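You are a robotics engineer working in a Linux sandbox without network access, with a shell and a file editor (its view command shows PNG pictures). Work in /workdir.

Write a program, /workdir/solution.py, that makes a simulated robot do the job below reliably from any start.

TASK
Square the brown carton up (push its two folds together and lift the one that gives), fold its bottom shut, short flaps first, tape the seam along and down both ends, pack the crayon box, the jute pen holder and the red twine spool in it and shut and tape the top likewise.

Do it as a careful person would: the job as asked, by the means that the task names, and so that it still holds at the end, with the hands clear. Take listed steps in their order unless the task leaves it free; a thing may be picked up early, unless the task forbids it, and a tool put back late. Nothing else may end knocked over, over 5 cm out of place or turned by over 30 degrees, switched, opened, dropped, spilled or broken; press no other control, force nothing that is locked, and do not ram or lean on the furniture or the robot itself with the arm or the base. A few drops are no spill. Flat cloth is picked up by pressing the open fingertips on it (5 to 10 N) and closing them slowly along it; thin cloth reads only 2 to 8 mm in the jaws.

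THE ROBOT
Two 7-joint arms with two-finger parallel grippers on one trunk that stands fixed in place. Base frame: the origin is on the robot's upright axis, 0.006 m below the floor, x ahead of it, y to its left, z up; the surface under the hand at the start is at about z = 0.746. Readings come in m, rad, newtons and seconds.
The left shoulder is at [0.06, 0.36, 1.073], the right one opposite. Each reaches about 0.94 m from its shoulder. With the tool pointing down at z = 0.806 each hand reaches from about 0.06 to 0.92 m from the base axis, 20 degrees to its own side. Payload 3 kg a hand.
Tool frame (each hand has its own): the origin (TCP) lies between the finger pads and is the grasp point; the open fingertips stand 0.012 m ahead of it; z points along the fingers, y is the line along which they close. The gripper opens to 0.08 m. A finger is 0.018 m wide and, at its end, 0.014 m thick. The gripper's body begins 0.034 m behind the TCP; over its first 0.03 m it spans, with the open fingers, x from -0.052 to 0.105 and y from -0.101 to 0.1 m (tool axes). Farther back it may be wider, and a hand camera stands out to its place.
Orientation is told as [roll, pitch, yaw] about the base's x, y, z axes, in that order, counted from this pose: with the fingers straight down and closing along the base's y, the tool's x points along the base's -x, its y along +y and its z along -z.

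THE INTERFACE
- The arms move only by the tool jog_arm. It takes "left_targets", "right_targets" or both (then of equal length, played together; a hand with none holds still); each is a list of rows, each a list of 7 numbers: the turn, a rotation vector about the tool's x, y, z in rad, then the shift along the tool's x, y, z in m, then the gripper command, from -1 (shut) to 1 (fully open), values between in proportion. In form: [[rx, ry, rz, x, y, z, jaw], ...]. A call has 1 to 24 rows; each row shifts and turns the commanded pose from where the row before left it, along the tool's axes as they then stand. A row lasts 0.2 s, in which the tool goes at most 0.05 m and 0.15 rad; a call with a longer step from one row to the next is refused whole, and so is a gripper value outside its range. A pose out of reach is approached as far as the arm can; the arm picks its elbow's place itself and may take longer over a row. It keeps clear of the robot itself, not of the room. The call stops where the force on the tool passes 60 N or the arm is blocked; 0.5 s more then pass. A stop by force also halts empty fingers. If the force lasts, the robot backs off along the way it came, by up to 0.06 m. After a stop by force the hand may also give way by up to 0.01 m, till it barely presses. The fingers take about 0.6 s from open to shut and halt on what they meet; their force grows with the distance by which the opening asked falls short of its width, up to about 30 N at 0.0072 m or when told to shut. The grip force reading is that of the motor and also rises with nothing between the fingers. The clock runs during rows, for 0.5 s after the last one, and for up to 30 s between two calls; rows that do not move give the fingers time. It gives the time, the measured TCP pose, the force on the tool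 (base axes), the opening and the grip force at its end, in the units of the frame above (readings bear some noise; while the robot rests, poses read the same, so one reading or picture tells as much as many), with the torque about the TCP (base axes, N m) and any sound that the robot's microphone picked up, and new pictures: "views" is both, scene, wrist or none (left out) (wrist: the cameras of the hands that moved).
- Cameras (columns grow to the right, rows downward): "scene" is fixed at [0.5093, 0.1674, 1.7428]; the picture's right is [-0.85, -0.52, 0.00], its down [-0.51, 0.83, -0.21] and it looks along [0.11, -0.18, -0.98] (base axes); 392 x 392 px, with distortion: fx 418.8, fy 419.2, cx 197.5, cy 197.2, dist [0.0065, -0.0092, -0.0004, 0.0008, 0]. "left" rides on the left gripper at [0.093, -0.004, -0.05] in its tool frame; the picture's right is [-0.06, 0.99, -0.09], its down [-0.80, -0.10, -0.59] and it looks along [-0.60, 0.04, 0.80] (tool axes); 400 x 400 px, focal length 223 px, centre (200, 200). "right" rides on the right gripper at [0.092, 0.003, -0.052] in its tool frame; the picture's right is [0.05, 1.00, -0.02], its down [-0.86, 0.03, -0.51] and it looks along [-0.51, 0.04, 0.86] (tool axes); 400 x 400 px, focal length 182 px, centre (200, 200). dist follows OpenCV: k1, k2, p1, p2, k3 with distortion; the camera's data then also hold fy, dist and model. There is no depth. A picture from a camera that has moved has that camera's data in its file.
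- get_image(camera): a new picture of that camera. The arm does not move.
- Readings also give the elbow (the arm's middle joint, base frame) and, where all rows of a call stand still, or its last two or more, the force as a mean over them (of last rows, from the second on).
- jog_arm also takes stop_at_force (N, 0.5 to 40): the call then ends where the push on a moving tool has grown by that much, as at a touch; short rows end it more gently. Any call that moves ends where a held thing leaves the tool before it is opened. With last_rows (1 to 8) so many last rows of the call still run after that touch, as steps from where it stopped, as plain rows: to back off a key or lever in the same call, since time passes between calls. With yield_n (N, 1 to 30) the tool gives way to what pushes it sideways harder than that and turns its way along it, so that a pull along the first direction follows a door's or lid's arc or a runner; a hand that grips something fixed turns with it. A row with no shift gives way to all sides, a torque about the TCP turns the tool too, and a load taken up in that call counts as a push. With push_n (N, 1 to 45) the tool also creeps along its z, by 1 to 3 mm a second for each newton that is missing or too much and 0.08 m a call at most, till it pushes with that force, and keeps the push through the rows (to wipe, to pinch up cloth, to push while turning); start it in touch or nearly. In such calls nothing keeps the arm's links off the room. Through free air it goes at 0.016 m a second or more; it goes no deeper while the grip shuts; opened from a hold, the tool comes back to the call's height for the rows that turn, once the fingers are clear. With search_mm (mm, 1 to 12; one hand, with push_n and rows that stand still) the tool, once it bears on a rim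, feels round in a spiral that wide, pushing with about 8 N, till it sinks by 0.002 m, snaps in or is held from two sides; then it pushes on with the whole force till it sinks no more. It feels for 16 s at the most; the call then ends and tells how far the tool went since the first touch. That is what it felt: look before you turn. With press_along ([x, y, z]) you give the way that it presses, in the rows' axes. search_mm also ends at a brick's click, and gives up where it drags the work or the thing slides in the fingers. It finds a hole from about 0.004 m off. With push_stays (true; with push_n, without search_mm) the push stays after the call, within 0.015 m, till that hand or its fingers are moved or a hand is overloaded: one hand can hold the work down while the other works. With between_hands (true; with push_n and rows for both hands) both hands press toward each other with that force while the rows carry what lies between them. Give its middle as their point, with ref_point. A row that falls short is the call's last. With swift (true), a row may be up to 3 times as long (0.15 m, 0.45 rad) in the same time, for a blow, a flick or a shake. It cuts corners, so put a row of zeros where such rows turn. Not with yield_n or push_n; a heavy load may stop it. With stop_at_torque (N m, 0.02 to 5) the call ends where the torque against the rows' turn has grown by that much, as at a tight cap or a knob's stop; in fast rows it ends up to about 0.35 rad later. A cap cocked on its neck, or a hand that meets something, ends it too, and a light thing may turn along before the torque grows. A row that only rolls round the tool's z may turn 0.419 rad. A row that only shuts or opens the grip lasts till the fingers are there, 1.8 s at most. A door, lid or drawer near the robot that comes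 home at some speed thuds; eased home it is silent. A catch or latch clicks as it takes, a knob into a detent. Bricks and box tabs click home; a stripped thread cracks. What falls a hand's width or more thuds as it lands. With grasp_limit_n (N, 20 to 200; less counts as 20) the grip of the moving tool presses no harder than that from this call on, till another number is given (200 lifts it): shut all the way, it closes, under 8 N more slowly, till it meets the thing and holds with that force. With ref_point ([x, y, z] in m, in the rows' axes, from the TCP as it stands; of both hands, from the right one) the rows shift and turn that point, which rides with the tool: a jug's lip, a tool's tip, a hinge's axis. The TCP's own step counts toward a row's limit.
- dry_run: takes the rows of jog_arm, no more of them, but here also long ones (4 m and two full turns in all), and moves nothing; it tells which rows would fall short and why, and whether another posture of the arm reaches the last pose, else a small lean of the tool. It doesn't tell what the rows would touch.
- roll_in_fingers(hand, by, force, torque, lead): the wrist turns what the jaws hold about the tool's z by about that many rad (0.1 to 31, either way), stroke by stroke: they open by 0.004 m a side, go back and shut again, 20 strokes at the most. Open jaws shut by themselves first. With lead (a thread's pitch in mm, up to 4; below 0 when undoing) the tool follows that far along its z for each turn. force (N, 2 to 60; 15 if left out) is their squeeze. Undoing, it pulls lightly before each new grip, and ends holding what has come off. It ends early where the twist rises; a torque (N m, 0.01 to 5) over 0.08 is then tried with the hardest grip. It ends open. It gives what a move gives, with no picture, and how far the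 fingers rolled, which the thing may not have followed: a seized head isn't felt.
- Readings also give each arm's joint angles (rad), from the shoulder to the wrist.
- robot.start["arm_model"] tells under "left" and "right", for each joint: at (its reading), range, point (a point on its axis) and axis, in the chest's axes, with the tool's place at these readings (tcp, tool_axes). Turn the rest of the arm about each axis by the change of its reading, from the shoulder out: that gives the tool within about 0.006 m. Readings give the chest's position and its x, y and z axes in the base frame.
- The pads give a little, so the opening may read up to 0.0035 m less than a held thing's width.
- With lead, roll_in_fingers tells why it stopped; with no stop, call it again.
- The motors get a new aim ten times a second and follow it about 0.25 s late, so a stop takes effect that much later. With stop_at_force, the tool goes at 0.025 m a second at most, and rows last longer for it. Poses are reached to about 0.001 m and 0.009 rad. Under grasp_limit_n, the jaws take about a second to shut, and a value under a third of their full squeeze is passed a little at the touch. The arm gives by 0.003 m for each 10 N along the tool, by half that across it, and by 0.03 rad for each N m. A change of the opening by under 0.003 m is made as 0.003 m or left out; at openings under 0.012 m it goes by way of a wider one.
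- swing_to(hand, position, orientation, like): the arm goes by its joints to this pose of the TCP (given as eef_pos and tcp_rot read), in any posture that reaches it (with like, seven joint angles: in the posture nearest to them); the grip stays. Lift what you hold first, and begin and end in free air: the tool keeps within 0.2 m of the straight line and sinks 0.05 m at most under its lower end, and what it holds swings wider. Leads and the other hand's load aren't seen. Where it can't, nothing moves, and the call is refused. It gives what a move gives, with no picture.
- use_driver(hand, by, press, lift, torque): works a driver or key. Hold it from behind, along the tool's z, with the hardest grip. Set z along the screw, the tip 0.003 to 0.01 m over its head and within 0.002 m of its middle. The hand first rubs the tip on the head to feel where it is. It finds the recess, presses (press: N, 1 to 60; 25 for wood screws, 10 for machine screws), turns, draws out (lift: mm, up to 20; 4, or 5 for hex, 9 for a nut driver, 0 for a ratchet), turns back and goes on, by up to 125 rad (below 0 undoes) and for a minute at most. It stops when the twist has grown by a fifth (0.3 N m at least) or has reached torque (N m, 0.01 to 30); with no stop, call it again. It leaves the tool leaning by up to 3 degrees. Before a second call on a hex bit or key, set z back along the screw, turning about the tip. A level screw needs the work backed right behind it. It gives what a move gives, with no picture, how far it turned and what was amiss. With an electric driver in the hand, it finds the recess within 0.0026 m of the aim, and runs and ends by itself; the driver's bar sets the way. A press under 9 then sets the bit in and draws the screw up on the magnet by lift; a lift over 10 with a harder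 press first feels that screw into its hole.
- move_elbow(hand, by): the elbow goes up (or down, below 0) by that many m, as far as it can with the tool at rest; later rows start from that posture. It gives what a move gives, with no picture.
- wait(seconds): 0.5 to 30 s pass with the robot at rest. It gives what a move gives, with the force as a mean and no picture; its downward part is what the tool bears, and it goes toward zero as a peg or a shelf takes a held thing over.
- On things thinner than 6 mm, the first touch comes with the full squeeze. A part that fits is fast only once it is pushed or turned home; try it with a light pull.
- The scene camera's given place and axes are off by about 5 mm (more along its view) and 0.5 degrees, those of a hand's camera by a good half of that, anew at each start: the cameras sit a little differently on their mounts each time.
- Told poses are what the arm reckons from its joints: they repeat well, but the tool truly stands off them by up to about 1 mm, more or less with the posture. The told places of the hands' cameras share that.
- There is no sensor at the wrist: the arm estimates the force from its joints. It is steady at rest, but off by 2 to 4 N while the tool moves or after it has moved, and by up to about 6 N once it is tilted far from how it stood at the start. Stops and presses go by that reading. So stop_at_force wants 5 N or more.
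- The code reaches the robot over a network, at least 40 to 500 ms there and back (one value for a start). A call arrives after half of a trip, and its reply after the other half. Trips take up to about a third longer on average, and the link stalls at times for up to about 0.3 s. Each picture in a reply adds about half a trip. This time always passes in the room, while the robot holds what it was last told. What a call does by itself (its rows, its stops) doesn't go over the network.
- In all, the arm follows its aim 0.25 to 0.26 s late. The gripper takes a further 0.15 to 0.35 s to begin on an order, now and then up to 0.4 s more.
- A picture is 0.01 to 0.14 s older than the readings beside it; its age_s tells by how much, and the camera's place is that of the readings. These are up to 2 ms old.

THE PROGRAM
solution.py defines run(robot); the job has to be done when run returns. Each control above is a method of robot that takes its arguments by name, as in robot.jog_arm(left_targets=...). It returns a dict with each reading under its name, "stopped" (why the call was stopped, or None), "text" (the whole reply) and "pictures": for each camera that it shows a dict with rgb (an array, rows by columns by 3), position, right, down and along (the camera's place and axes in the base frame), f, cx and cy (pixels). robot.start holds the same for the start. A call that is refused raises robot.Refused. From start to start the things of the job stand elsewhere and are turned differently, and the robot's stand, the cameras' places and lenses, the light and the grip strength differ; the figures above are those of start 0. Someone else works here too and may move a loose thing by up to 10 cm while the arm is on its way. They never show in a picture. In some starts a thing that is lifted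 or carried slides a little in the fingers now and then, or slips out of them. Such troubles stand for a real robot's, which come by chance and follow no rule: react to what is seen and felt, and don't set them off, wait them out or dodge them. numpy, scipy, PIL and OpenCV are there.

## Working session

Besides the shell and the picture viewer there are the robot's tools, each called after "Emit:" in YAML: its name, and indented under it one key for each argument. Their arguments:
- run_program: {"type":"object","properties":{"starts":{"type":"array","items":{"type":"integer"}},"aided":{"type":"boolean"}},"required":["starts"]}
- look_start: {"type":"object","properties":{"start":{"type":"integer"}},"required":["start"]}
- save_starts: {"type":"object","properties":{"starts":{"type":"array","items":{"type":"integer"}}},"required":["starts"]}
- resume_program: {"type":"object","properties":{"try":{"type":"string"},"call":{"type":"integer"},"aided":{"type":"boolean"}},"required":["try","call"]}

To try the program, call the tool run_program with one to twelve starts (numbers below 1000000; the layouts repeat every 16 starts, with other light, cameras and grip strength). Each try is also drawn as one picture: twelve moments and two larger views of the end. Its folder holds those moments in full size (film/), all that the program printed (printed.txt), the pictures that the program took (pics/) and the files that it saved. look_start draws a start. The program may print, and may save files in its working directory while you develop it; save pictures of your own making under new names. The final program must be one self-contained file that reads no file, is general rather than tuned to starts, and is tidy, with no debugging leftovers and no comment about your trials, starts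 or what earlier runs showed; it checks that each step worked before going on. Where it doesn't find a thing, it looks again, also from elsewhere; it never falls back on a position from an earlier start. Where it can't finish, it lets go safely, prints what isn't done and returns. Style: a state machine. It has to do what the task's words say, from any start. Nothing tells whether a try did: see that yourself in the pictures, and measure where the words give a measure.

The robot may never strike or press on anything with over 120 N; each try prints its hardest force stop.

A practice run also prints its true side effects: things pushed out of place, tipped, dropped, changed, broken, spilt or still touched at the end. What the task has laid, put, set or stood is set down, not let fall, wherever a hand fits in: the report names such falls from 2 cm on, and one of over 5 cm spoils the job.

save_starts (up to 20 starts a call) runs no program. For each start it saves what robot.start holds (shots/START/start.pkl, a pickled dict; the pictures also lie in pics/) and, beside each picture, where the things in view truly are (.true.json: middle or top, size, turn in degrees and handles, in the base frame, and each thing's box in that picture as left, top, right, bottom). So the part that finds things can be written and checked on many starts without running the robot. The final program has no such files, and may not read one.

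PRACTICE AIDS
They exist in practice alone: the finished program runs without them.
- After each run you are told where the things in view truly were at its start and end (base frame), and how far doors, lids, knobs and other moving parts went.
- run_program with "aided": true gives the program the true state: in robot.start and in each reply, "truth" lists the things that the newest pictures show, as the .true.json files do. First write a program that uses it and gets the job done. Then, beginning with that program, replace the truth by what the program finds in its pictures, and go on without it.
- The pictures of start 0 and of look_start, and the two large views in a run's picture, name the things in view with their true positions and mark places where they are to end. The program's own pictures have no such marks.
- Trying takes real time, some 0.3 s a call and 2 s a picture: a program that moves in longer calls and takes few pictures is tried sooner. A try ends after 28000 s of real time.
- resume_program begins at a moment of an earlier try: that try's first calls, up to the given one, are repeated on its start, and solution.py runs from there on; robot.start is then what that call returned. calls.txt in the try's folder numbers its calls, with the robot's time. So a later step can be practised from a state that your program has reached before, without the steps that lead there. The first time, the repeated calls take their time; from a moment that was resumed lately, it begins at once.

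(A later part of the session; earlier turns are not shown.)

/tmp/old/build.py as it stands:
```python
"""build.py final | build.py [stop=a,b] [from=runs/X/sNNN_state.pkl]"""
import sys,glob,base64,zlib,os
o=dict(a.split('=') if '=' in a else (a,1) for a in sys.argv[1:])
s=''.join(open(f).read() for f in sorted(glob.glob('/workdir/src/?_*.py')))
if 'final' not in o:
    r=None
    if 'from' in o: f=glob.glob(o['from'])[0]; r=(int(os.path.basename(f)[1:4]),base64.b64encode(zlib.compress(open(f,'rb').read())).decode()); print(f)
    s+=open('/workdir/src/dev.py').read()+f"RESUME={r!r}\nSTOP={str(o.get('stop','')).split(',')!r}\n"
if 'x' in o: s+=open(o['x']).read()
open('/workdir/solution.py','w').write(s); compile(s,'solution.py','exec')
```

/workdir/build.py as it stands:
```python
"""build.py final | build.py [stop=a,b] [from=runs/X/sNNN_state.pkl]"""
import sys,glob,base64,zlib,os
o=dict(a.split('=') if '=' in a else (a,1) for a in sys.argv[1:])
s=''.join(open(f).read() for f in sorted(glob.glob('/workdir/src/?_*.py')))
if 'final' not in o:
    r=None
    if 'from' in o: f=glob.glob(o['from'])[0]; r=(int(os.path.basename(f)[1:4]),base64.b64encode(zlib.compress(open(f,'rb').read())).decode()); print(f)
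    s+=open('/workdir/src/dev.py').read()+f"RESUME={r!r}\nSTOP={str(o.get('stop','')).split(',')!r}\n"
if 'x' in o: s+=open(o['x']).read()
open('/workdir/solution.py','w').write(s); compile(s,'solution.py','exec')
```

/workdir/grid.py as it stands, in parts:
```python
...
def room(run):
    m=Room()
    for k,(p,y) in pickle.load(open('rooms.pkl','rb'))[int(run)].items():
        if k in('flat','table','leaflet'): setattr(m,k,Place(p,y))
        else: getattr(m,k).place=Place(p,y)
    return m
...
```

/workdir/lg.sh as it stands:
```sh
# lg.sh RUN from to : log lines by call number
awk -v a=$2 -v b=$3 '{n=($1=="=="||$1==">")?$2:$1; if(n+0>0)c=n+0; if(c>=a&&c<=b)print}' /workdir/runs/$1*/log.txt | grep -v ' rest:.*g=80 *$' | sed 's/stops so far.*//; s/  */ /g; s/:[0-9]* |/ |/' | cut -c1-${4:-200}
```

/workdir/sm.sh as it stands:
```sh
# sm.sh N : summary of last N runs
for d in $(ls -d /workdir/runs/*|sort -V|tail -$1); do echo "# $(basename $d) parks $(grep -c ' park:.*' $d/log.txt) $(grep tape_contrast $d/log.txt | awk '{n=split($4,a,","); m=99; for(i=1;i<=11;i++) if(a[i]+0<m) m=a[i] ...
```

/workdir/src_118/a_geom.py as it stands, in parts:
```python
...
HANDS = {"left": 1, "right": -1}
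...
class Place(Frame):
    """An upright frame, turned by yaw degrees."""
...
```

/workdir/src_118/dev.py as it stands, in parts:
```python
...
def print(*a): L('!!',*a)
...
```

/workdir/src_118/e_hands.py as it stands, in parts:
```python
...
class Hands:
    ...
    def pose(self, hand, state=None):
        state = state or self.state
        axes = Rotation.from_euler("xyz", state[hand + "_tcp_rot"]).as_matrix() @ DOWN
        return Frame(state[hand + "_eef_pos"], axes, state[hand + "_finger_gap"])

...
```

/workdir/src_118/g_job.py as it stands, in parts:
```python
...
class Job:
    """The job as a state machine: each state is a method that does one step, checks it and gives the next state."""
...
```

Emit:
run_program:
  starts: [1021,1018,1017,1015]
  aided: true

```text
start 1021: the program ran to its end; ended at 991 s after 546 calls; force stops 0; side effects: none; picture: runs/120_start1021/film.png
truly, at the start (base frame, m): brown carton middle [0.646, -0.039, 0.746], turned -77.0 degrees; crayon box middle [0.804, 0.195, 0.756], turned -46.0 degrees; brown carton inside top [0.6, -0.049, 0.822], turned -77.0 degrees; jute pen holder middle [0.722, 0.262, 0.776], turned 104.0 degrees; red twine spool middle [0.628, 0.211, 0.765], turned 102.0 degrees; brown carton back bottom flap middle [0.59, -0.205, 0.755], turned to 0.0 degrees (shut 90.0, open 0.0); brown carton front bottom flap middle [0.557, -0.059, 0.746], turned to 0.0 degrees (shut 90.0, open 0.0); brown carton left bottom flap middle [0.553, -0.024, 0.752], turned to 0.0 degrees (shut 90.0, open 0.0); brown carton right bottom flap middle [0.602, -0.239, 0.748], turned to -0.0 degrees (shut 90.0, open 0.0); brown carton back wall middle [0.679, -0.185, 0.755], turned to 178.0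 degrees (shut 90.0, open 0.0); brown carton left wall middle [0.638, -0.005, 0.752], turned to 2.0 degrees (shut 90.0, open 0.0); brown carton right wall middle [0.687, -0.219, 0.748], turned to 2.0 degrees (shut 90.0, open 0.0); brown carton back top flap middle [0.768, -0.165, 0.755], turned to 0.0 degrees (shut 90.0, open 0.0); brown carton left top flap middle [0.724, 0.015, 0.752], turned to 0.0 degrees (shut 90.0, open 0.0); brown carton front top flap middle [0.735, -0.019, 0.746], turned to 0.0 degrees (shut 90.0, open 0.0)
truly, at the end (base frame, m): brown carton middle [0.619, 0.061, 0.799], turned -12.0 degrees; brown carton left top flap middle [0.535, 0.002, 0.848], turned to 90.1 degrees (shut 90.0, open 0.0); brown carton front top flap middle [0.611, 0.023, 0.852], turned to 90.3 degrees (shut 90.0, open 0.0); brown carton back top flap middle [0.601, -0.054, 0.852], turned to 90.3 degrees (shut 90.0, open 0.0); brown carton left wall middle [0.497, 0.008, 0.799], turned to 87.4 degrees (shut 90.0, open 0.0); brown carton back wall middle [0.593, -0.091, 0.799], turned to 92.6 degrees (shut 90.0, open 0.0); brown carton right top flap middle [0.678, -0.032, 0.848], turned to 90.5 degrees (shut 90.0, open 0.0); brown carton right wall middle [0.716, -0.039, 0.799], turned to 87.4 degrees (shut 90.0, open 0.0)
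truly, parts that move: brown carton back bottom flap turns from 90 (shut) to 0 (open) degrees: 0 at the start, -0.1 to 90.3 on the way, 90 at the end; brown carton front bottom flap turns from 90 (shut) to 0 (open) degrees: 0 at the start, 0 to 90.3 on the way, 90 at the end; brown carton left bottom flap turns from 90 (shut) to 0 (open) degrees: 0 at the start, 0 to 168.5 on the way, 89.7 at the end; brown carton right bottom flap turns from 90 (shut) to 0 (open) degrees: -0 at the start, -0 to 171.4 on the way, 89.7 at the end; brown carton back wall turns from 90 (shut) to 0 (open) degrees: 178 at the start, 85.8 to 178 on the way, 92.6 at the end; brown carton left wall turns from 90 (shut) to 0 (open) degrees: 2 at the start, 2 to 94.2 on the way, 87.4 at the end; brown carton right wall turns from 90 (shut) to 0 (open) degrees: 2 at the start, 2 to 94.2 on the way, 87.4 at the end; brown carton back top flap turns from 90 (shut) to 0 (open) degrees: 0 at the start, -97.2 to 90.3 on the way, 90.3 at the end

start 1018: the program ran to its end; ended at 802 s after 397 calls; force stops 0; side effects: none; picture: runs/120_start1018/film.png
truly, at the start (base frame, m): brown carton middle [0.576, 0.106, 0.739], turned -81.0 degrees; crayon box middle [0.722, 0.371, 0.75], turned -163.0 degrees; brown carton inside top [0.529, 0.098, 0.816], turned -81.0 degrees; jute pen holder middle [0.534, 0.365, 0.775], turned -175.0 degrees; red twine spool middle [0.553, 0.463, 0.759], turned 148.0 degrees; brown carton back bottom flap middle [0.51, -0.057, 0.748], turned to 0.0 degrees (shut 90.0, open 0.0); brown carton front bottom flap middle [0.486, 0.091, 0.739], turned to 0.0 degrees (shut 90.0, open 0.0); brown carton back wall middle [0.6, -0.042, 0.748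], turned to 178.0 degrees (shut 90.0, open 0.0); brown carton left bottom flap middle [0.484, 0.126, 0.746], turned to 0.0 degrees (shut 90.0, open 0.0); brown carton right wall middle [0.605, -0.077, 0.741], turned to 2.0 degrees (shut 90.0, open 0.0); brown carton left wall middle [0.57, 0.14, 0.746], turned to 2.0 degrees (shut 90.0, open 0.0); brown carton back top flap middle [0.69, -0.028, 0.748], turned to 0.0 degrees (shut 90.0, open 0.0); brown carton front top flap middle [0.666, 0.12, 0.739], turned to 0.0 degrees (shut 90.0, open 0.0); brown carton left top flap middle [0.656, 0.154, 0.746], turned to 0.0 degrees (shut 90.0, open 0.0); red tape gun middle [0.682, -0.225, 0.766], turned -29.0 degrees
truly, at the end (base frame, m): brown carton middle [0.573, 0.084, 0.792], turned -14.0 degrees; brown carton left top flap middle [0.486, 0.028, 0.841], turned to 90.5 degrees (shut 90.0, open 0.0); brown carton front top flap middle [0.564, 0.047, 0.845], turned to 90.4 degrees (shut 90.0, open 0.0); brown carton back top flap middle [0.551, -0.029, 0.845], turned to 90.3 degrees (shut 90.0, open 0.0); brown carton left wall middle [0.449, 0.036, 0.792], turned to 87.5 degrees (shut 90.0, open 0.0); brown carton back wall middle [0.542, -0.066, 0.792], turned to 92.5 degrees (shut 90.0, open 0.0); brown carton right top flap middle [0.629, -0.01, 0.84], turned to 91.3 degrees (shut 90.0, open 0.0); brown carton right wall middle [0.666, -0.018, 0.792], turned to 87.5 degrees (shut 90.0, open 0.0)
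truly, parts that move: brown carton back bottom flap turns from 90 (shut) to 0 (open) degrees: 0 at the start, 0 to 90.3 on the way, 90 at the end; brown carton front bottom flap turns from 90 (shut) to 0 (open) degrees: 0 at the start, 0 to 90.4 on the way, 90 at the end; brown carton back wall turns from 90 (shut) to 0 (open) degrees: 178 at the start, 86.1 to 178 on the way, 92.5 at the end; brown carton left bottom flap turns from 90 (shut) to 0 (open) degrees: 0 at the start, 0 to 172 on the way, 89.7 at the end; brown carton right wall turns from 90 (shut) to 0 (open) degrees: 2 at the start, 2 to 93.9 on the way, 87.5 at the end; brown carton left wall turns from 90 (shut) to 0 (open) degrees: 2 at the start, 2 to 93.9 on the way, 87.5 at the end; brown carton back top flap turns from 90 (shut) to 0 (open) degrees: 0 at the start, -97.4 to 90.4 on the way, 90.3 at the end; brown carton front top flap turns from 90 (shut) to 0 (open) degrees: 0 at the start, -97.9 to 90.4 on the way, 90.4 at the end

start 1017: the program ran to its end; ended at 982 s after 551 calls; force stops 0; side effects: none; picture: runs/120_start1017/film.png
truly, at the start (base frame, m): brown carton middle [0.494, -0.051, 0.743], turned -87.0 degrees; crayon box middle [0.675, 0.24, 0.754], turned -153.0 degrees; brown carton inside top [0.447, -0.053, 0.82], turned -87.0 degrees; jute pen holder middle [0.54, 0.223, 0.777], turned 162.0 degrees; red twine spool middle [0.486, 0.124, 0.763], turned -13.0 degrees; brown carton back top flap middle [0.594, -0.195, 0.752], turned to 0.0 degrees (shut 90.0, open 0.0); brown carton right top flap middle [0.592, -0.23, 0.746], turned to -0.0 degrees (shut 90.0, open 0.0); brown carton back wall middle [0.503, -0.2, 0.752], turned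 to 178.0 degrees (shut 90.0, open 0.0); brown carton right wall middle [0.505, -0.236, 0.746], turned to 2.0 degrees (shut 90.0, open 0.0); red tape gun middle [0.536, -0.422, 0.77], turned 64.0 degrees; carton leaflet middle [0.833, -0.125, 0.874], turned -95.0 degrees; brown carton back bottom flap middle [0.412, -0.206, 0.752], turned to 0.0 degrees (shut 90.0, open 0.0); brown carton right bottom flap middle [0.417, -0.24, 0.746], turned to -0.0 degrees (shut 90.0, open 0.0); brown carton front top flap middle [0.585, -0.045, 0.743], turned to 0.0 degrees (shut 90.0, open 0.0); brown carton left top flap middle [0.579, -0.01, 0.75], turned to 0.0 degrees (shut 90.0, open 0.0); brown carton left wall middle [0.492, -0.016, 0.75], turned to 2.0 degrees (shut 90.0, open 0.0)
truly, at the end (base frame, m): brown carton middle [0.465, 0.116, 0.796], turned -5.0 degrees; brown carton left top flap middle [0.388, 0.047, 0.845], turned to 90.3 degrees (shut 90.0, open 0.0); brown carton front top flap middle [0.461, 0.078, 0.849], turned to 90.4 degrees (shut 90.0, open 0.0); brown carton back top flap middle [0.462, 0.0, 0.849], turned to 90.3 degrees (shut 90.0, open 0.0); brown carton left wall middle [0.35, 0.048, 0.796], turned to 87.4 degrees (shut 90.0, open 0.0); brown carton back wall middle [0.459, -0.038, 0.796], turned to 92.6 degrees (shut 90.0, open 0.0); brown carton right top flap middle [0.535, 0.032, 0.845], turned to 91.4 degrees (shut 90.0, open 0.0); brown carton right wall middle [0.573, 0.03, 0.796], turned to 87.4 degrees (shut 90.0, open 0.0)
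truly, parts that move: brown carton back top flap turns from 90 (shut) to 0 (open) degrees: 0 at the start, -97.3 to 90.3 on the way, 90.3 at the end; brown carton right top flap turns from 90 (shut) to 0 (open) degrees: -0 at the start, -0 to 172 on the way, 91.4 at the end; brown carton back wall turns from 90 (shut) to 0 (open) degrees: 178 at the start, 84.2 to 178 on the way, 92.6 at the end; brown carton right wall turns from 90 (shut) to 0 (open) degrees: 2 at the start, 2 to 95.8 on the way, 87.4 at the end; brown carton back bottom flap turns from 90 (shut) to 0 (open) degrees: 0 at the start, -1.1 to 90.3 on the way, 90 at the end; brown carton right bottom flap turns from 90 (shut) to 0 (open) degrees: -0 at the start, -0 to 170.4 on the way, 89.7 at the end; brown carton front top flap turns from 90 (shut) to 0 (open) degrees: 0 at the start, -97.8 to 90.4 on the way, 90.4 at the end; brown carton left top flap turns from 90 (shut) to 0 (open) degrees: 0 at the start, 0 to 168 on the way, 90.3 at the end

start 1015: the program ran to its end; ended at 779 s after 422 calls; force stops 0; side effects: none; picture: runs/120_start1015/film.png
truly, at the start (base frame, m): crayon box middle [0.672, 0.286, 0.748], turned -103.0 degrees; brown carton inside top [0.433, 0.118, 0.814], turned -104.0 degrees; jute pen holder middle [0.483, 0.319, 0.768], turned 31.0 degrees; red twine spool middle [0.534, 0.419, 0.757], turned 8.0 degrees; brown carton back wall middle [0.443, -0.038, 0.746], turned to 178.0 degrees (shut 90.0, open 0.0); brown carton back bottom flap middle [0.354, -0.017, 0.746], turned to 0.0 degrees (shut 90.0, open 0.0); brown carton right wall middle [0.435, -0.073, 0.74], turned to 2.0 degrees (shut 90.0, open 0.0); brown carton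 back top flap middle [0.532, -0.06, 0.746], turned to 0.0 degrees (shut 90.0, open 0.0); brown carton front bottom flap middle [0.39, 0.129, 0.737], turned to 0.0 degrees (shut 90.0, open 0.0); brown carton left wall middle [0.487, 0.142, 0.744], turned to 2.0 degrees (shut 90.0, open 0.0); brown carton left bottom flap middle [0.402, 0.162, 0.744], turned to 0.0 degrees (shut 90.0, open 0.0); brown carton front top flap middle [0.567, 0.086, 0.737], turned to 0.0 degrees (shut 90.0, open 0.0); brown carton left top flap middle [0.572, 0.121, 0.744], turned to 0.0 degrees (shut 90.0, open 0.0); red tape gun middle [0.508, -0.265, 0.764], turned 20.0 degrees
truly, at the end (base frame, m): brown carton middle [0.532, 0.066, 0.79], turned -10.0 degrees; brown carton left top flap middle [0.449, 0.004, 0.839], turned to 90.9 degrees (shut 90.0, open 0.0); brown carton front top flap middle [0.525, 0.028, 0.843], turned to 90.4 degrees (shut 90.0, open 0.0); brown carton back top flap middle [0.518, -0.049, 0.843], turned to 90.3 degrees (shut 90.0, open 0.0); brown carton left wall middle [0.411, 0.009, 0.79], turned to 87.5 degrees (shut 90.0, open 0.0); brown carton back wall middle [0.511, -0.086, 0.79], turned to 92.5 degrees (shut 90.0, open 0.0); brown carton right top flap middle [0.594, -0.025, 0.839], turned to 90.4 degrees (shut 90.0, open 0.0); red tape gun middle [0.514, -0.268, 0.764], turned 21.0 degrees
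truly, parts that move: brown carton back wall turns from 90 (shut) to 0 (open) degrees: 178 at the start, 87.6 to 178 on the way, 92.5 at the end; brown carton back bottom flap turns from 90 (shut) to 0 (open) degrees: 0 at the start, -0.1 to 90.3 on the way, 90 at the end; brown carton right wall turns from 90 (shut) to 0 (open) degrees: 2 at the start, 2 to 92.4 on the way, 87.5 at the end; brown carton back top flap turns from 90 (shut) to 0 (open) degrees: 0 at the start, -97.9 to 90.4 on the way, 90.3 at the end; brown carton front bottom flap turns from 90 (shut) to 0 (open) degrees: 0 at the start, -0.6 to 90.3 on the way, 90 at the end; brown carton left wall turns from 90 (shut) to 0 (open) degrees: 2 at the start, 2 to 92.4 on the way, 87.5 at the end; brown carton left bottom flap turns from 90 (shut) to 0 (open) degrees: 0 at the start, 0 to 169.9 on the way, 89.7 at the end; brown carton front top flap turns from 90 (shut) to 0 (open) degrees: 0 at the start, -97.6 to 90.4 on the way, 90.4 at the end
```

```bash
cd /workdir && bash sm.sh 4; ls runs/120_start1021/s*.pkl | head -14 | xargs -n1 basename | tr '\n' ' '; echo; ls runs/120_start1018/s*.pkl | head -10 | xargs -n1 basename| tr '\n' ' '; echo; sed -n 15,70p runs/119_start1018/calls.txt | tr '\n' ';'; echo; grep -n "square:" runs/120_start1018/log.txt | cut -c1-220; ls *.py | tr '\n' ' '
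```

```text
# 120_start1015 parks 2 [203: 40 48,44 26,25][422: 39 46,39 24,23] snaps 2
    99 !! fold_short: the short flaps do not stay level
    422 !! Done.
# 120_start1017 parks 5 [240: 51 70,69 33,33][551: 44 67,53 25,24] snaps 2
    186 !! tape: stopped in row 10 (right hand): the held thing left the tool
    409 !! tape: stopped in row 5 (right hand): the held thing left the tool
    435 !! retrieve: stopped in row 18 (right hand): the held thing left the tool
    551 !! Done.
# 120_start1018 parks 1 [176: 37 39,39 31,29][397: 36 34,33 28,27] snaps 2
    397 !! Done.
# 120_start1021 parks 2 [294: 39 51,44 27,27][546: 39 43,41 22,20] snaps 2
    132 !! tape: stopped in row 8 (right hand): the held thing left the tool
    160 !! retrieve: the tape gun does not lie down
    364 !! pack: stopped in row 6 (left hand): the held thing left the tool
    546 !! Done.
s000_survey.pkl s009_feel_table.pkl s013_make_room.pkl s028_make_room.pkl s043_make_room.pkl s043_slide.pkl s051_slide.pkl s056_square.pkl s064_stand_up.pkl s084_fold_short.pkl s099_turn_along.pkl s110_fold_long.pkl s119_tape.pkl s134_recover.pkl 
s000_survey.pkl s009_feel_table.pkl s014_make_room.pkl s029_make_room.pkl s029_slide.pkl s037_slide.pkl s042_square.pkl s050_stand_up.pkl s070_fold_short.pkl s085_turn_along.pkl 
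15 32.0 s jog_arm;16 32.2 s dry_run;17 34.1 s jog_arm;18 35.1 s move_elbow;19 36.7 s jog_arm;20 36.8 s get_image;21 38.7 s jog_arm;22 38.9 s get_image;23 42.5 s jog_arm;24 44.3 s jog_arm;25 48.4 s jog_arm;26 49.9 s jog_arm;27 52.2 s jog_arm;28 54.8 s jog_arm;29 57.0 s jog_arm;30 59.5 s jog_arm;31 60.7 s swing_to;32 61.6 s swing_to;33 61.8 s get_image;34 62.1 s get_image;35 65.2 s jog_arm;36 67.5 s jog_arm;37 71.8 s jog_arm;38 74.4 s jog_arm;39 75.5 s swing_to;40 76.7 s swing_to;41 76.8 s get_image;42 77.1 s get_image;43 81.2 s jog_arm;44 85.5 s jog_arm;45 86.3 s jog_arm;46 87.2 s jog_arm;47 88.1 s jog_arm;48 89.1 s swing_to;49 90.0 s swing_to;50 90.2 s get_image;51 90.5 s get_image;52 94.3 s jog_arm;53 97.0 s jog_arm;54 101.7 s jog_arm;55 106.2 s jog_arm;56 107.7 s jog_arm;57 110.4 s jog_arm;58 115.9 s jog_arm;59 117.8 s jog_arm;60 120.7 s jog_arm;61 122.8 s swing_to;62 124.6 s swing_to;63 124.8 s get_image;64 125.1 s get_image;65 129.4 s jog_arm;66 130.4 s move_elbow;67 132.4 s jog_arm;68 133.4 s move_elbow;69 134.7 s jog_arm;70 137.8 s jog_arm;
43:  43 square:1327 | l 595,171,750 F=2,0,4 g=40 | r 513,-175,760 F=-1,-1,-1 g=80   
44:  44 square:1328 | l 594,164,751 e=4,12,1 r=1 F=7,25,3 g=40 | r 517,-164,780 e=-1,-10,-1 r=1 F=-5,-26,0 g=80   LW=10 wall:531,-95,768/0
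45:  45 square:1329 | l 591,154,751 e=0,3,1 r=0 F=2,6,2 g=40 | r 523,-132,866 F=-1,-4,-2 g=80   LW=47 wall:538,-63,853/0
46:  46 square:1333 | l 592,154,754 F=3,5,4 g=40 | r 541,-62,905 F=0,-6,0 g=80   LW=86 wall:555,7,892/0
47:  47 square:1334 | l 593,161,753 F=2,2,-2 g=40 | r 545,-43,905 e=0,0,4 r=1 F=-2,-4,8 g=80   LW=94 wall:560,26,892/0
48:  48 square:1335 | l 625,298,1002 F=2,-2,-1 g=40   
49:  50 square:1337 | r 538,-68,954 F=0,-2,-2 g=80   LW=70 wall:545,-37,883/0
```

```bash
cd /workdir && cat > solution.py <<'E'
def run(robot):
    print(robot.start["text"][:1500])
E
```

```text
(no output)
```

Emit:
resume_program:
  try: "119_start1018"
  call: 43

```text
start 1018: the program ran to its end; ended at 81 s after 0 calls; force stops 1, the hardest at 60 N; side effects: the hand isn't clear of carton; picture: runs/121_start1018/film.png
truly, at the start (base frame, m): brown carton middle [0.576, 0.106, 0.739], turned -81.0 degrees; crayon box middle [0.722, 0.371, 0.75], turned -163.0 degrees; brown carton inside top [0.529, 0.098, 0.816], turned -81.0 degrees; jute pen holder middle [0.534, 0.365, 0.775], turned -175.0 degrees; red twine spool middle [0.553, 0.463, 0.759], turned 148.0 degrees; brown carton back bottom flap middle [0.51, -0.057, 0.748], turned to 0.0 degrees (shut 90.0, open 0.0); brown carton front bottom flap middle [0.486, 0.091, 0.739], turned to 0.0 degrees (shut 90.0, open 0.0); brown carton back wall middle [0.6, -0.042, 0.748], turned to 178.0 degrees (shut 90.0, open 0.0); brown carton left bottom flap middle [0.484, 0.126, 0.746], turned to 0.0 degrees (shut 90.0, open 0.0); brown carton right wall middle [0.605, -0.077, 0.741], turned to 2.0 degrees (shut 90.0, open 0.0); brown carton left wall middle [0.57, 0.14, 0.746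], turned to 2.0 degrees (shut 90.0, open 0.0); brown carton back top flap middle [0.69, -0.028, 0.748], turned to 0.0 degrees (shut 90.0, open 0.0); brown carton front top flap middle [0.666, 0.12, 0.739], turned to 0.0 degrees (shut 90.0, open 0.0); brown carton left top flap middle [0.656, 0.154, 0.746], turned to 0.0 degrees (shut 90.0, open 0.0); red tape gun middle [0.682, -0.225, 0.766], turned -29.0 degrees
truly, at the end (base frame, m): brown carton middle [0.567, 0.049, 0.739], turned -104.0 degrees; crayon box middle [0.722, 0.371, 0.75], turned -163.0 degrees; brown carton inside top [0.521, 0.06, 0.816], turned -104.0 degrees; jute pen holder middle [0.534, 0.365, 0.775], turned -175.0 degrees; red twine spool middle [0.553, 0.463, 0.759], turned 148.0 degrees; brown carton back wall middle [0.531, -0.097, 0.748], turned to 178.0 degrees (shut 90.0, open 0.0); brown carton left wall middle [0.575, 0.083, 0.745], turned to 2.0 degrees (shut 90.0, open 0.0); brown carton right top flap middle [0.608, -0.152, 0.741], turned to -0.0 degrees (shut 90.0, open 0.0); brown carton back top flap middle [0.62, -0.118, 0.748], turned to 0.0 degrees (shut 90.0, open 0.0); brown carton back bottom flap middle [0.442, -0.075, 0.748], turned to 0.0 degrees (shut 90.0, open 0.0); brown carton left bottom flap middle [0.49, 0.104, 0.745], turned to 0.0 degrees (shut 90.0, open 0.0); brown carton left top flap middle [0.66, 0.062, 0.745], turned to 0.0 degrees (shut 90.0, open 0.0); brown carton front bottom flap middle [0.478, 0.071, 0.739], turned to 0.0 degrees (shut 90.0, open 0.0); brown carton front top flap middle [0.655, 0.027, 0.739], turned to 0.1 degrees (shut 90.0, open 0.0); red tape gun middle [0.741, -0.289, 0.766], turned -10.0 degrees; carton leaflet middle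 [0.887, 0.093, 0.87], turned -81.0 degrees
truly, parts that move: brown carton back bottom flap turns from 90 (shut) to 0 (open) degrees: 0 at the start, 0 to 0 on the way, 0 at the end; brown carton front bottom flap turns from 90 (shut) to 0 (open) degrees: 0 at the start, 0 to 0 on the way, 0 at the end; brown carton back wall turns from 90 (shut) to 0 (open) degrees: 178 at the start, 178 to 178 on the way, 178 at the end; brown carton left bottom flap turns from 90 (shut) to 0 (open) degrees: 0 at the start, 0 to 0 on the way, 0 at the end; brown carton right wall turns from 90 (shut) to 0 (open) degrees: 2 at the start, 2 to 2 on the way, 2 at the end; brown carton left wall turns from 90 (shut) to 0 (open) degrees: 2 at the start, 2 to 2 on the way, 2 at the end; brown carton back top flap turns from 90 (shut) to 0 (open) degrees: 0 at the start, 0 to 0 on the way, 0 at the end; brown carton front top flap turns from 90 (shut) to 0 (open) degrees: 0 at the start, 0 to 0.1 on the way, 0.1 at the end
t: 81.2
left_eef_pos: [0.5976, 0.1714, 0.7504]
left_tcp_rot: [0.002, 0.002, -1.808]
left_wrist_force: [-1.1, -2.1, 2.8]
left_wrist_torque: [0.28, -0.42, 0.02]
left_finger_gap: 0.0395
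left_grasp_force: 0.1
left_joint angles: [0.283, 0.637, 0.047, 2.1, -0.079, 0.405, -1.415]
left_elbow: [0.3029, 0.285, 1.278]
right_eef_pos: [0.5129, -0.1744, 0.7616]
right_tcp_rot: [0.08, 0.003, -0.237]
right_wrist_force: [0.2, -0.9, -1.7]
right_wrist_torque: [0.04, 0.05, -0.1]
right_finger_gap: 0.0802
right_grasp_force: 0.1
right_joint angles: [0.3, 0.476, 0.086, 2.416, 0.136, 0.209, 0.48]
right_elbow: [0.2659, -0.289, 1.3159]
left joints allow a turn about the tool's z of: [2.793, -4.189]
right joints allow a turn about the tool's z of: [2.269, -5.061]
chest position: [0.0001, 0.0001, 1.0728]
chest axes: [[1.0, 0.0, -0.0001], [0.0, 1.0, 0.0], [0.0001, 0.0, 1.0]]
stops so far: 1, the hardest at 60 N
stopped in row 14 (left hand): the force on the tool passed its limit at 60 N (the readings are from after the stop); the commanded pose is now the measured one
```

```bash
cd /workdir && cp solution_119.py solution.py && diff -r src src_118 && echo same; ls -d runs/* | sort -V | tail -3; cat ed.py; ls runs/120_start1021/s1*.pkl runs/120_start1017/s*.pkl | xargs -n1 basename | tr '\n' ' '; echo; bash lg.sh 120_start1021 119 215 190 | grep -v "find\|polish" | head -90
```

```text
same
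runs/120_start1018
runs/120_start1021
runs/121_start1018
"""tiny edit helper: ed(file,(old,new),...) ; func(file,name,text) replaces a def"""
import re
def ed(f,*pairs):
    p='/workdir/src/'+f; s=open(p).read()
    for a,b in pairs:
        assert s.count(a)==1,(s.count(a),a); s=s.replace(a,b)
    open(p,'w').write(s)
def func(f,name,text):
    p='/workdir/src/'+f; s=open(p).read()
    ms=list(re.finditer(r'^( *)def '+name+r'\(.*\n(?:\n*\1 +.*\n)+',s,re.M)); assert len(ms)==1,(name,len(ms)); m=ms[0]
    text=text.strip('\n')
    open(p,'w').write(s[:m.start()]+(text+'\n'+s[m.end():] if text else s[m.end():].lstrip('\n')))
s000_survey.pkl s009_feel_table.pkl s014_make_room.pkl s029_make_room.pkl s044_make_room.pkl s059_make_room.pkl s059_slide.pkl s067_slide.pkl s072_square.pkl s080_stand_up.pkl s100_fold_short.pkl s115_turn_along.pkl s126_fold_long.pkl s135_tape.pkl s188_recover.pkl s193_retrieve.pkl s225_recover.pkl s230_check_tape.pkl s240_tip_on_end.pkl s255_set_upright.pkl s270_spread.pkl s278_pack.pkl s299_pack.pkl s320_pack.pkl s341_pack.pkl s341_raise_long.pkl s349_turn_across.pkl s360_fold_short.pkl s375_turn_along.pkl s386_fold_long.pkl s395_tape.pkl s411_recover.pkl s416_retrieve.pkl s437_recover.pkl s442_retrieve.pkl s464_recover.pkl s469_fold_long.pkl s478_tape.pkl s541_check_tape.pkl s551_tidy_up.pkl s110_fold_long.pkl s119_tape.pkl s134_recover.pkl s139_retrieve.pkl s173_recover.pkl s178_retrieve.pkl 
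 > 119 fitted 0.41 along 605,-14,744/-11.6 (90, -15, 45, 45) skew 2 moved 0,1 err 0,0
== 119 tape t=225 BB=45 FB=45 LB=89 RB=91 FT=1 LW=87
 120 tape | l 535,280,1144 F=0,1,1 g=80 
 122 approach | r 644,-450,992 F=0,0,0 g=60 
 124 approach | r 643,-449,903 F=0,0,0 g=60 
 126 approach | r 641,-447,822 F=1,0,-1 g=60 
 128 take | r 639,-448,774 F=0,0,0 g=60 
 129 take | r 639,-448,774 F=1,-1,0 g=22 T=-0.13 
 > 130 red_share 0.163
 131 tape | r 638,-448,823 F=-1,0,-5 g=22 T=0.07 gun:674,-434,822/-5
 132 tape | r 625,-432,1073 e=-167,-380,-107 r=127 F=0,0,-1 g=0 thud row 8 (right hand): the held thing left the tool; the comman gun:610,-484,771/35/t176
!! tape: stopped in row 8 (right hand): the held thing left the tool; the commanded pose is now the measured one
 133 let_go | l 534,280,1144 F=1,0,0 g=80 
 134 let_go | r 625,-432,1073 F=0,0,0 g=0 
== 134 recover t=246 BB=45 FB=45 LB=89 RB=91 FT=1 LW=87 gun:607,-482,771/35/t175
 > 139 fitted 0.41 along 604,-14,744/-11.6 (90, -15, 45, 45) skew 2 moved 0,0 err -1,0
== 139 retrieve t=250 BB=45 FB=45 LB=89 RB=91 FT=1 LW=87
 140 make_way | l 350,270,1079 F=0,0,0 g=80 
 141 look_down | r 629,-435,1054 F=0,0,0 g=80 
 143 look_down | r 629,-435,1054 F=-1,0,-2 g=80 
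 > 144 hunt FlippedGun 561,-492,744/32.8
 145 make_way | l 350,270,1080 F=1,0,-1 g=80 
 148 approach | r 487,-539,987 F=0,0,-1 g=60 
 150 approach | r 487,-540,897 F=0,0,-1 g=60 
 152 approach | r 490,-535,817 F=-1,0,-1 g=60 gun:603,-479,771/34/t175
 154 take | r 485,-535,767 F=0,0,2 g=60 
 155 take | r 484,-535,768 F=1,-1,0 g=22 T=-0.01 
 157 set_right | r 710,-384,1058 F=-1,1,-4 g=22 T=-0.09 gun:764,-368,934/34/t116
 159 set_right | r 794,-452,1058 F=1,0,-3 g=22 T=-0.02 gun:806,-431,924/13/t85
 160 set_right | r 700,-470,1031 e=211,37,209 r=21 F=0,0,-1 g=22 T=-0.20 row 16 (right hand): changed by as much as was asked; the co gun:713,-453,897/-7/t86
!! retrieve: the tape gun does not lie down
 161 retrace | r 794,-453,1058 F=1,0,-5 g=22 T=-0.00 gun:808,-434,925/6/t85
 162 retrace | r 782,-443,1058 F=1,-1,-4 g=22 T=-0.07 gun:799,-417,926/49/t87
 164 retrace | r 711,-384,1058 F=1,0,-4 g=22 T=-0.11 gun:762,-369,933/35/t114
 165 retrace | r 671,-410,1029 F=1,0,-3 g=22 T=-0.08 gun:720,-397,903/34/t113
 167 retrace | r 485,-534,769 F=1,0,6 g=22 T=0.04 gun:608,-474,771/34/t176
 168 retrace | r 484,-535,766 F=0,0,2 g=60 
 169 retrace | r 490,-535,817 F=0,0,0 g=60 
 170 retrace | r 487,-539,896 F=0,0,0 g=60 
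 171 retrace | r 487,-540,987 F=-1,-1,1 g=60 gun:605,-470,771/33/t174
 172 let_go | l 350,270,1080 F=1,0,0 g=80 
 173 let_go | r 486,-540,1030 F=0,0,1 g=60 
== 173 recover t=322 BB=45 FB=45 LB=89 RB=91 FT=1 LW=87
 > 178 fitted 0.42 along 604,-13,744/-11.9 (90, -15, 45, 45) skew 2 moved 0,1 err -1,1
== 178 retrieve t=327 BB=45 FB=45 LB=89 RB=91 FT=1 LW=87
 179 make_way | l 351,270,1081 F=1,1,-1 g=80 
 180 look_down | r 564,-490,1054 F=0,1,0 g=80 
 182 look_down | r 563,-490,1054 F=0,-1,0 g=80 
 > 183 hunt FlippedGun 559,-477,744/31.4
 184 make_way | l 351,270,1081 F=0,1,1 g=80 
 187 approach | r 484,-523,988 F=0,-1,0 g=60 
 189 approach | r 485,-523,897 F=0,1,2 g=60 gun:601,-468,771/32/t176
 191 approach | r 486,-520,817 F=0,-1,-1 g=60 
 193 take | r 480,-524,767 F=0,0,0 g=60 
 194 take | r 480,-524,767 F=0,0,0 g=22 T=-0.19 
 196 set_right | r 710,-379,1058 F=0,0,-4 g=22 T=-0.01 gun:765,-366,931/31/t115
 198 set_right | r 795,-439,1059 F=1,0,-4 g=22 T=-0.05 gun:810,-420,921/8/t85
 201 set_right | r 490,-492,824 F=1,0,0 g=22 T=-0.06 gun:617,-454,799/9/t11
 202 put | r 477,-495,795 F=-1,0,0 g=22 T=-0.15 gun:606,-456,784/9/t5
 203 put | r 478,-495,773 F=-1,-1,0 g=22 T=0.01 gun:607,-456,773/10
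 204 put | r 478,-495,773 F=1,0,0 g=36 
 205 put | r 478,-494,971 F=0,-1,-1 g=36 
== 205 retrieve t=393 BB=45 FB=45 LB=89 RB=91 FT=1 LW=87
 206 make_way | l 350,270,1080 F=1,0,-2 g=80 
 207 look_down | r 565,-468,1055 F=0,0,0 g=80 
 209 look_down | r 565,-469,1054 F=0,1,0 g=80 
 > 210 hunt Gun 570,-479,744/9.8
 211 make_way | l 350,270,1080 F=0,0,0 g=80 
== 213 recover t=402 BB=45 FB=45 LB=89 RB=91 FT=1 LW=87
```

```bash
cd /workdir && cat > x_sync.py <<'E'
_run0=Job.run
def _run(j,first=None):
    j.hands.aim={h:j.hands.pose(h) for h in HANDS}
    if j.lost: j.lost.place=Place((0.85,-0.15,j.room.table.point[2]))
    return _run0(j,first)
Job.run=_run
E
python3 build.py from='runs/120_start1021/s134_recover.pkl' stop=fold_long,tape x=x_sync.py; grep -H "set_right.* r .*g=2[0-9] " runs/*/log.txt | sed 's/runs.//; s/.log.txt//; s/set_right:[0-9]* |//; s/  */ /g' | cut -c1-150 | tail -64
```

```text
runs/120_start1021/s134_recover.pkl
079_start41: 189 r 678,-132,1055 F=0,-1,-5 g=22 T=0.16 gun:702,-143,912/15/t102
079_start41: 191 r 396,-307,820 F=1,-1,0 g=22 T=0.07 gun:527,-363,797/-30/t11
085_start49: 454 r 548,-264,1062 F=-2,1,-5 g=22 T=0.04 gun:592,-256,930/33/t112
085_start49: 457 r 452,-437,827 F=-3,-1,-2 g=22 T=-0.04 gun:583,-396,805/10/t12
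085_start60: 193 r 763,-290,1056 F=-1,1,-7 g=22 T=-0.07 gun:789,-260,924/75/t108
085_start60: 195 r 636,-481,820 F=0,-2,-4 g=22 T=-0.21 gun:766,-441,796/10/t11
095_start77: 212 r 573,-539,1057 F=-1,-1,-4 g=22 T=-0.04 gun:525,-550,925/-146/t111
095_start77: 214 r 664,-380,823 F=-2,1,0 g=22 T=0.06 gun:765,-474,800/-50/t11
100_start83: 446 r 577,-378,1051 F=0,1,-5 g=22 T=0.01 gun:534,-389,921/-142/t109
100_start83: 448 r 666,-293,816 F=-1,2,1 g=22 T=0.04 gun:789,-345,793/-30/t11
101_start98: 545 r 596,-432,1051 F=0,0,-6 g=22 T=0.02 
101_start98: 582 r 608,-438,1052 F=0,1,-5 g=22 T=-0.19 
101_start98: 663 r 573,-496,1053 F=0,0,-8 g=22 T=-0.12 
101_start98: 665 r 624,-352,817 F=0,0,0 g=22 T=-0.17 
102_start98: 545 r 600,-428,1052 F=0,1,-5 g=22 T=-0.13 
102_start98: 546 r 752,-602,1051 F=0,2,-5 g=22 T=-0.25 
102_start98: 549 r 553,-365,816 F=0,0,1 g=22 T=-0.24 
106_start117: 429 r 481,-628,1056 F=0,-1,-5 g=22 T=-0.06 
106_start117: 430 r 742,-328,1056 F=0,-2,-5 g=22 T=-0.14 
106_start117: 433 r 586,-596,822 F=0,-2,-1 g=22 T=-0.06 
114_start1010: 195 r 451,-288,1051 F=0,-2,-6 g=22 T=0.04 gun:476,-248,922/79/t112
114_start1010: 196 r 710,-422,1050 F=0,-1,-8 g=22 T=-0.07 gun:732,-400,916/11/t82
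114_start1010: 199 r 404,-476,818 e=-1,1,3 r=1 F=0,-1,-2 g=22 T=-0.11 gun:534,-437,794/10/t11
117_start1010: 574 r 786,-420,1052 F=0,-2,-5 g=22 T=0.16 gun:772,-463,922/-85/t111
117_start1010: 576 r 754,-595,1052 F=0,-2,-6 g=22 T=0.04 gun:787,-606,918/-50/t80
117_start1010: 579 r 556,-358,816 F=0,-2,-2 g=22 T=-0.17 gun:657,-450,792/-50/t11
120_start1017: 434 r 487,-372,1056 F=0,1,-6 g=22 T=-0.07 gun:440,-385,924/-144/t112
120_start1021: 157 r 710,-384,1058 F=-1,1,-4 g=22 T=-0.09 gun:764,-368,934/34/t116
120_start1021: 159 r 794,-452,1058 F=1,0,-3 g=22 T=-0.02 gun:806,-431,924/13/t85
120_start1021: 160 r 700,-470,1031 e=211,37,209 r=21 F=0,0,-1 g=22 T=-0.20 row 16 (right hand): changed by as much as was asked; the co gun:713,-453,8
120_start1021: 196 r 710,-379,1058 F=0,0,-4 g=22 T=-0.01 gun:765,-366,931/31/t115
120_start1021: 198 r 795,-439,1059 F=1,0,-4 g=22 T=-0.05 gun:810,-420,921/8/t85
120_start1021: 201 r 490,-492,824 F=1,0,0 g=22 T=-0.06 gun:617,-454,799/9/t11
```

Emit:
resume_program:
  try: "119_start1021"
  call: 136
  aided: true

```text
start 1021: the program ran to its end; ended at 422 s after 113 calls; force stops 0; side effects: none; picture: runs/122_start1021/film.png
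truly, at the start (base frame, m): brown carton middle [0.646, -0.039, 0.746], turned -77.0 degrees; crayon box middle [0.804, 0.195, 0.756], turned -46.0 degrees; brown carton inside top [0.6, -0.049, 0.822], turned -77.0 degrees; jute pen holder middle [0.722, 0.262, 0.776], turned 104.0 degrees; red twine spool middle [0.628, 0.211, 0.765], turned 102.0 degrees; brown carton back bottom flap middle [0.59, -0.205, 0.755], turned to 0.0 degrees (shut 90.0, open 0.0); brown carton front bottom flap middle [0.557, -0.059, 0.746], turned to 0.0 degrees (shut 90.0, open 0.0); brown carton left bottom flap middle [0.553, -0.024, 0.752], turned to 0.0 degrees (shut 90.0, open 0.0); brown carton right bottom flap middle [0.602, -0.239, 0.748], turned to -0.0 degrees (shut 90.0, open 0.0); brown carton back wall middle [0.679, -0.185, 0.755], turned to 178.0 degrees (shut 90.0, open 0.0); brown carton left wall middle [0.638, -0.005, 0.752], turned to 2.0 degrees (shut 90.0, open 0.0); brown carton right wall middle [0.687, -0.219, 0.748], turned to 2.0 degrees (shut 90.0, open 0.0); brown carton back top flap middle [0.768, -0.165, 0.755], turned to 0.0 degrees (shut 90.0, open 0.0); brown carton left top flap middle [0.724, 0.015, 0.752], turned to 0.0 degrees (shut 90.0, open 0.0); brown carton front top flap middle [0.735, -0.019, 0.746], turned to 0.0 degrees (shut 90.0, open 0.0)
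truly, at the end (base frame, m): brown carton middle [0.568, 0.07, 0.873], turned 155.0 degrees; crayon box middle [0.804, 0.195, 0.756], turned -46.0 degrees; jute pen holder middle [0.582, 0.329, 0.776], turned 105.0 degrees; red twine spool middle [0.716, 0.334, 0.765], turned 101.0 degrees; brown carton back bottom flap middle [0.509, -0.042, 0.953], turned to 44.9 degrees (shut 90.0, open 0.0); brown carton front bottom flap middle [0.557, 0.045, 0.953], turned to 44.9 degrees (shut 90.0, open 0.0); brown carton right bottom flap middle [0.465, 0.031, 0.921], turned to 92.0 degrees (shut 90.0, open 0.0); brown carton back wall middle [0.497, -0.067, 0.873], turned to 92.6 degrees (shut 90.0, open 0.0); brown carton right wall middle [0.431, 0.048, 0.873], turned to 87.4 degrees (shut 90.0, open 0.0); brown carton left bottom flap middle [0.6, -0.028, 0.922], turned to 89.5 degrees (shut 90.0, open 0.0); brown carton right top flap middle [0.431, 0.049, 0.785], turned to 0.0 degrees (shut 90.0, open 0.0); brown carton back top flap middle [0.497, -0.067, 0.781], turned to -0.2 degrees (shut 90.0, open 0.0); brown carton left wall middle [0.634, -0.046, 0.873], turned to 87.4 degrees (shut 90.0, open 0.0); brown carton front top flap middle [0.568, 0.069, 0.781], turned to 0.8 degrees (shut 90.0, open 0.0)
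truly, parts that move: brown carton back bottom flap turns from 90 (shut) to 0 (open) degrees: 0 at the start, 0 to 90.3 on the way, 44.9 at the end; brown carton front bottom flap turns from 90 (shut) to 0 (open) degrees: 0 at the start, 0 to 90.3 on the way, 44.9 at the end; brown carton left bottom flap turns from 90 (shut) to 0 (open) degrees: 0 at the start, 0 to 168.1 on the way, 89.5 at the end; brown carton right bottom flap turns from 90 (shut) to 0 (open) degrees: -0 at the start, -0 to 171.8 on the way, 92 at the end; brown carton back wall turns from 90 (shut) to 0 (open) degrees: 178 at the start, 85.1 to 178 on the way, 92.6 at the end; brown carton left wall turns from 90 (shut) to 0 (open) degrees: 2 at the start, 2 to 94.9 on the way, 87.4 at the end; brown carton right wall turns from 90 (shut) to 0 (open) degrees: 2 at the start, 2 to 94.9 on the way, 87.4 at the end; brown carton back top flap turns from 90 (shut) to 0 (open) degrees: 0 at the start, -0.3 to 0.4 on the way, -0.2 at the end
```

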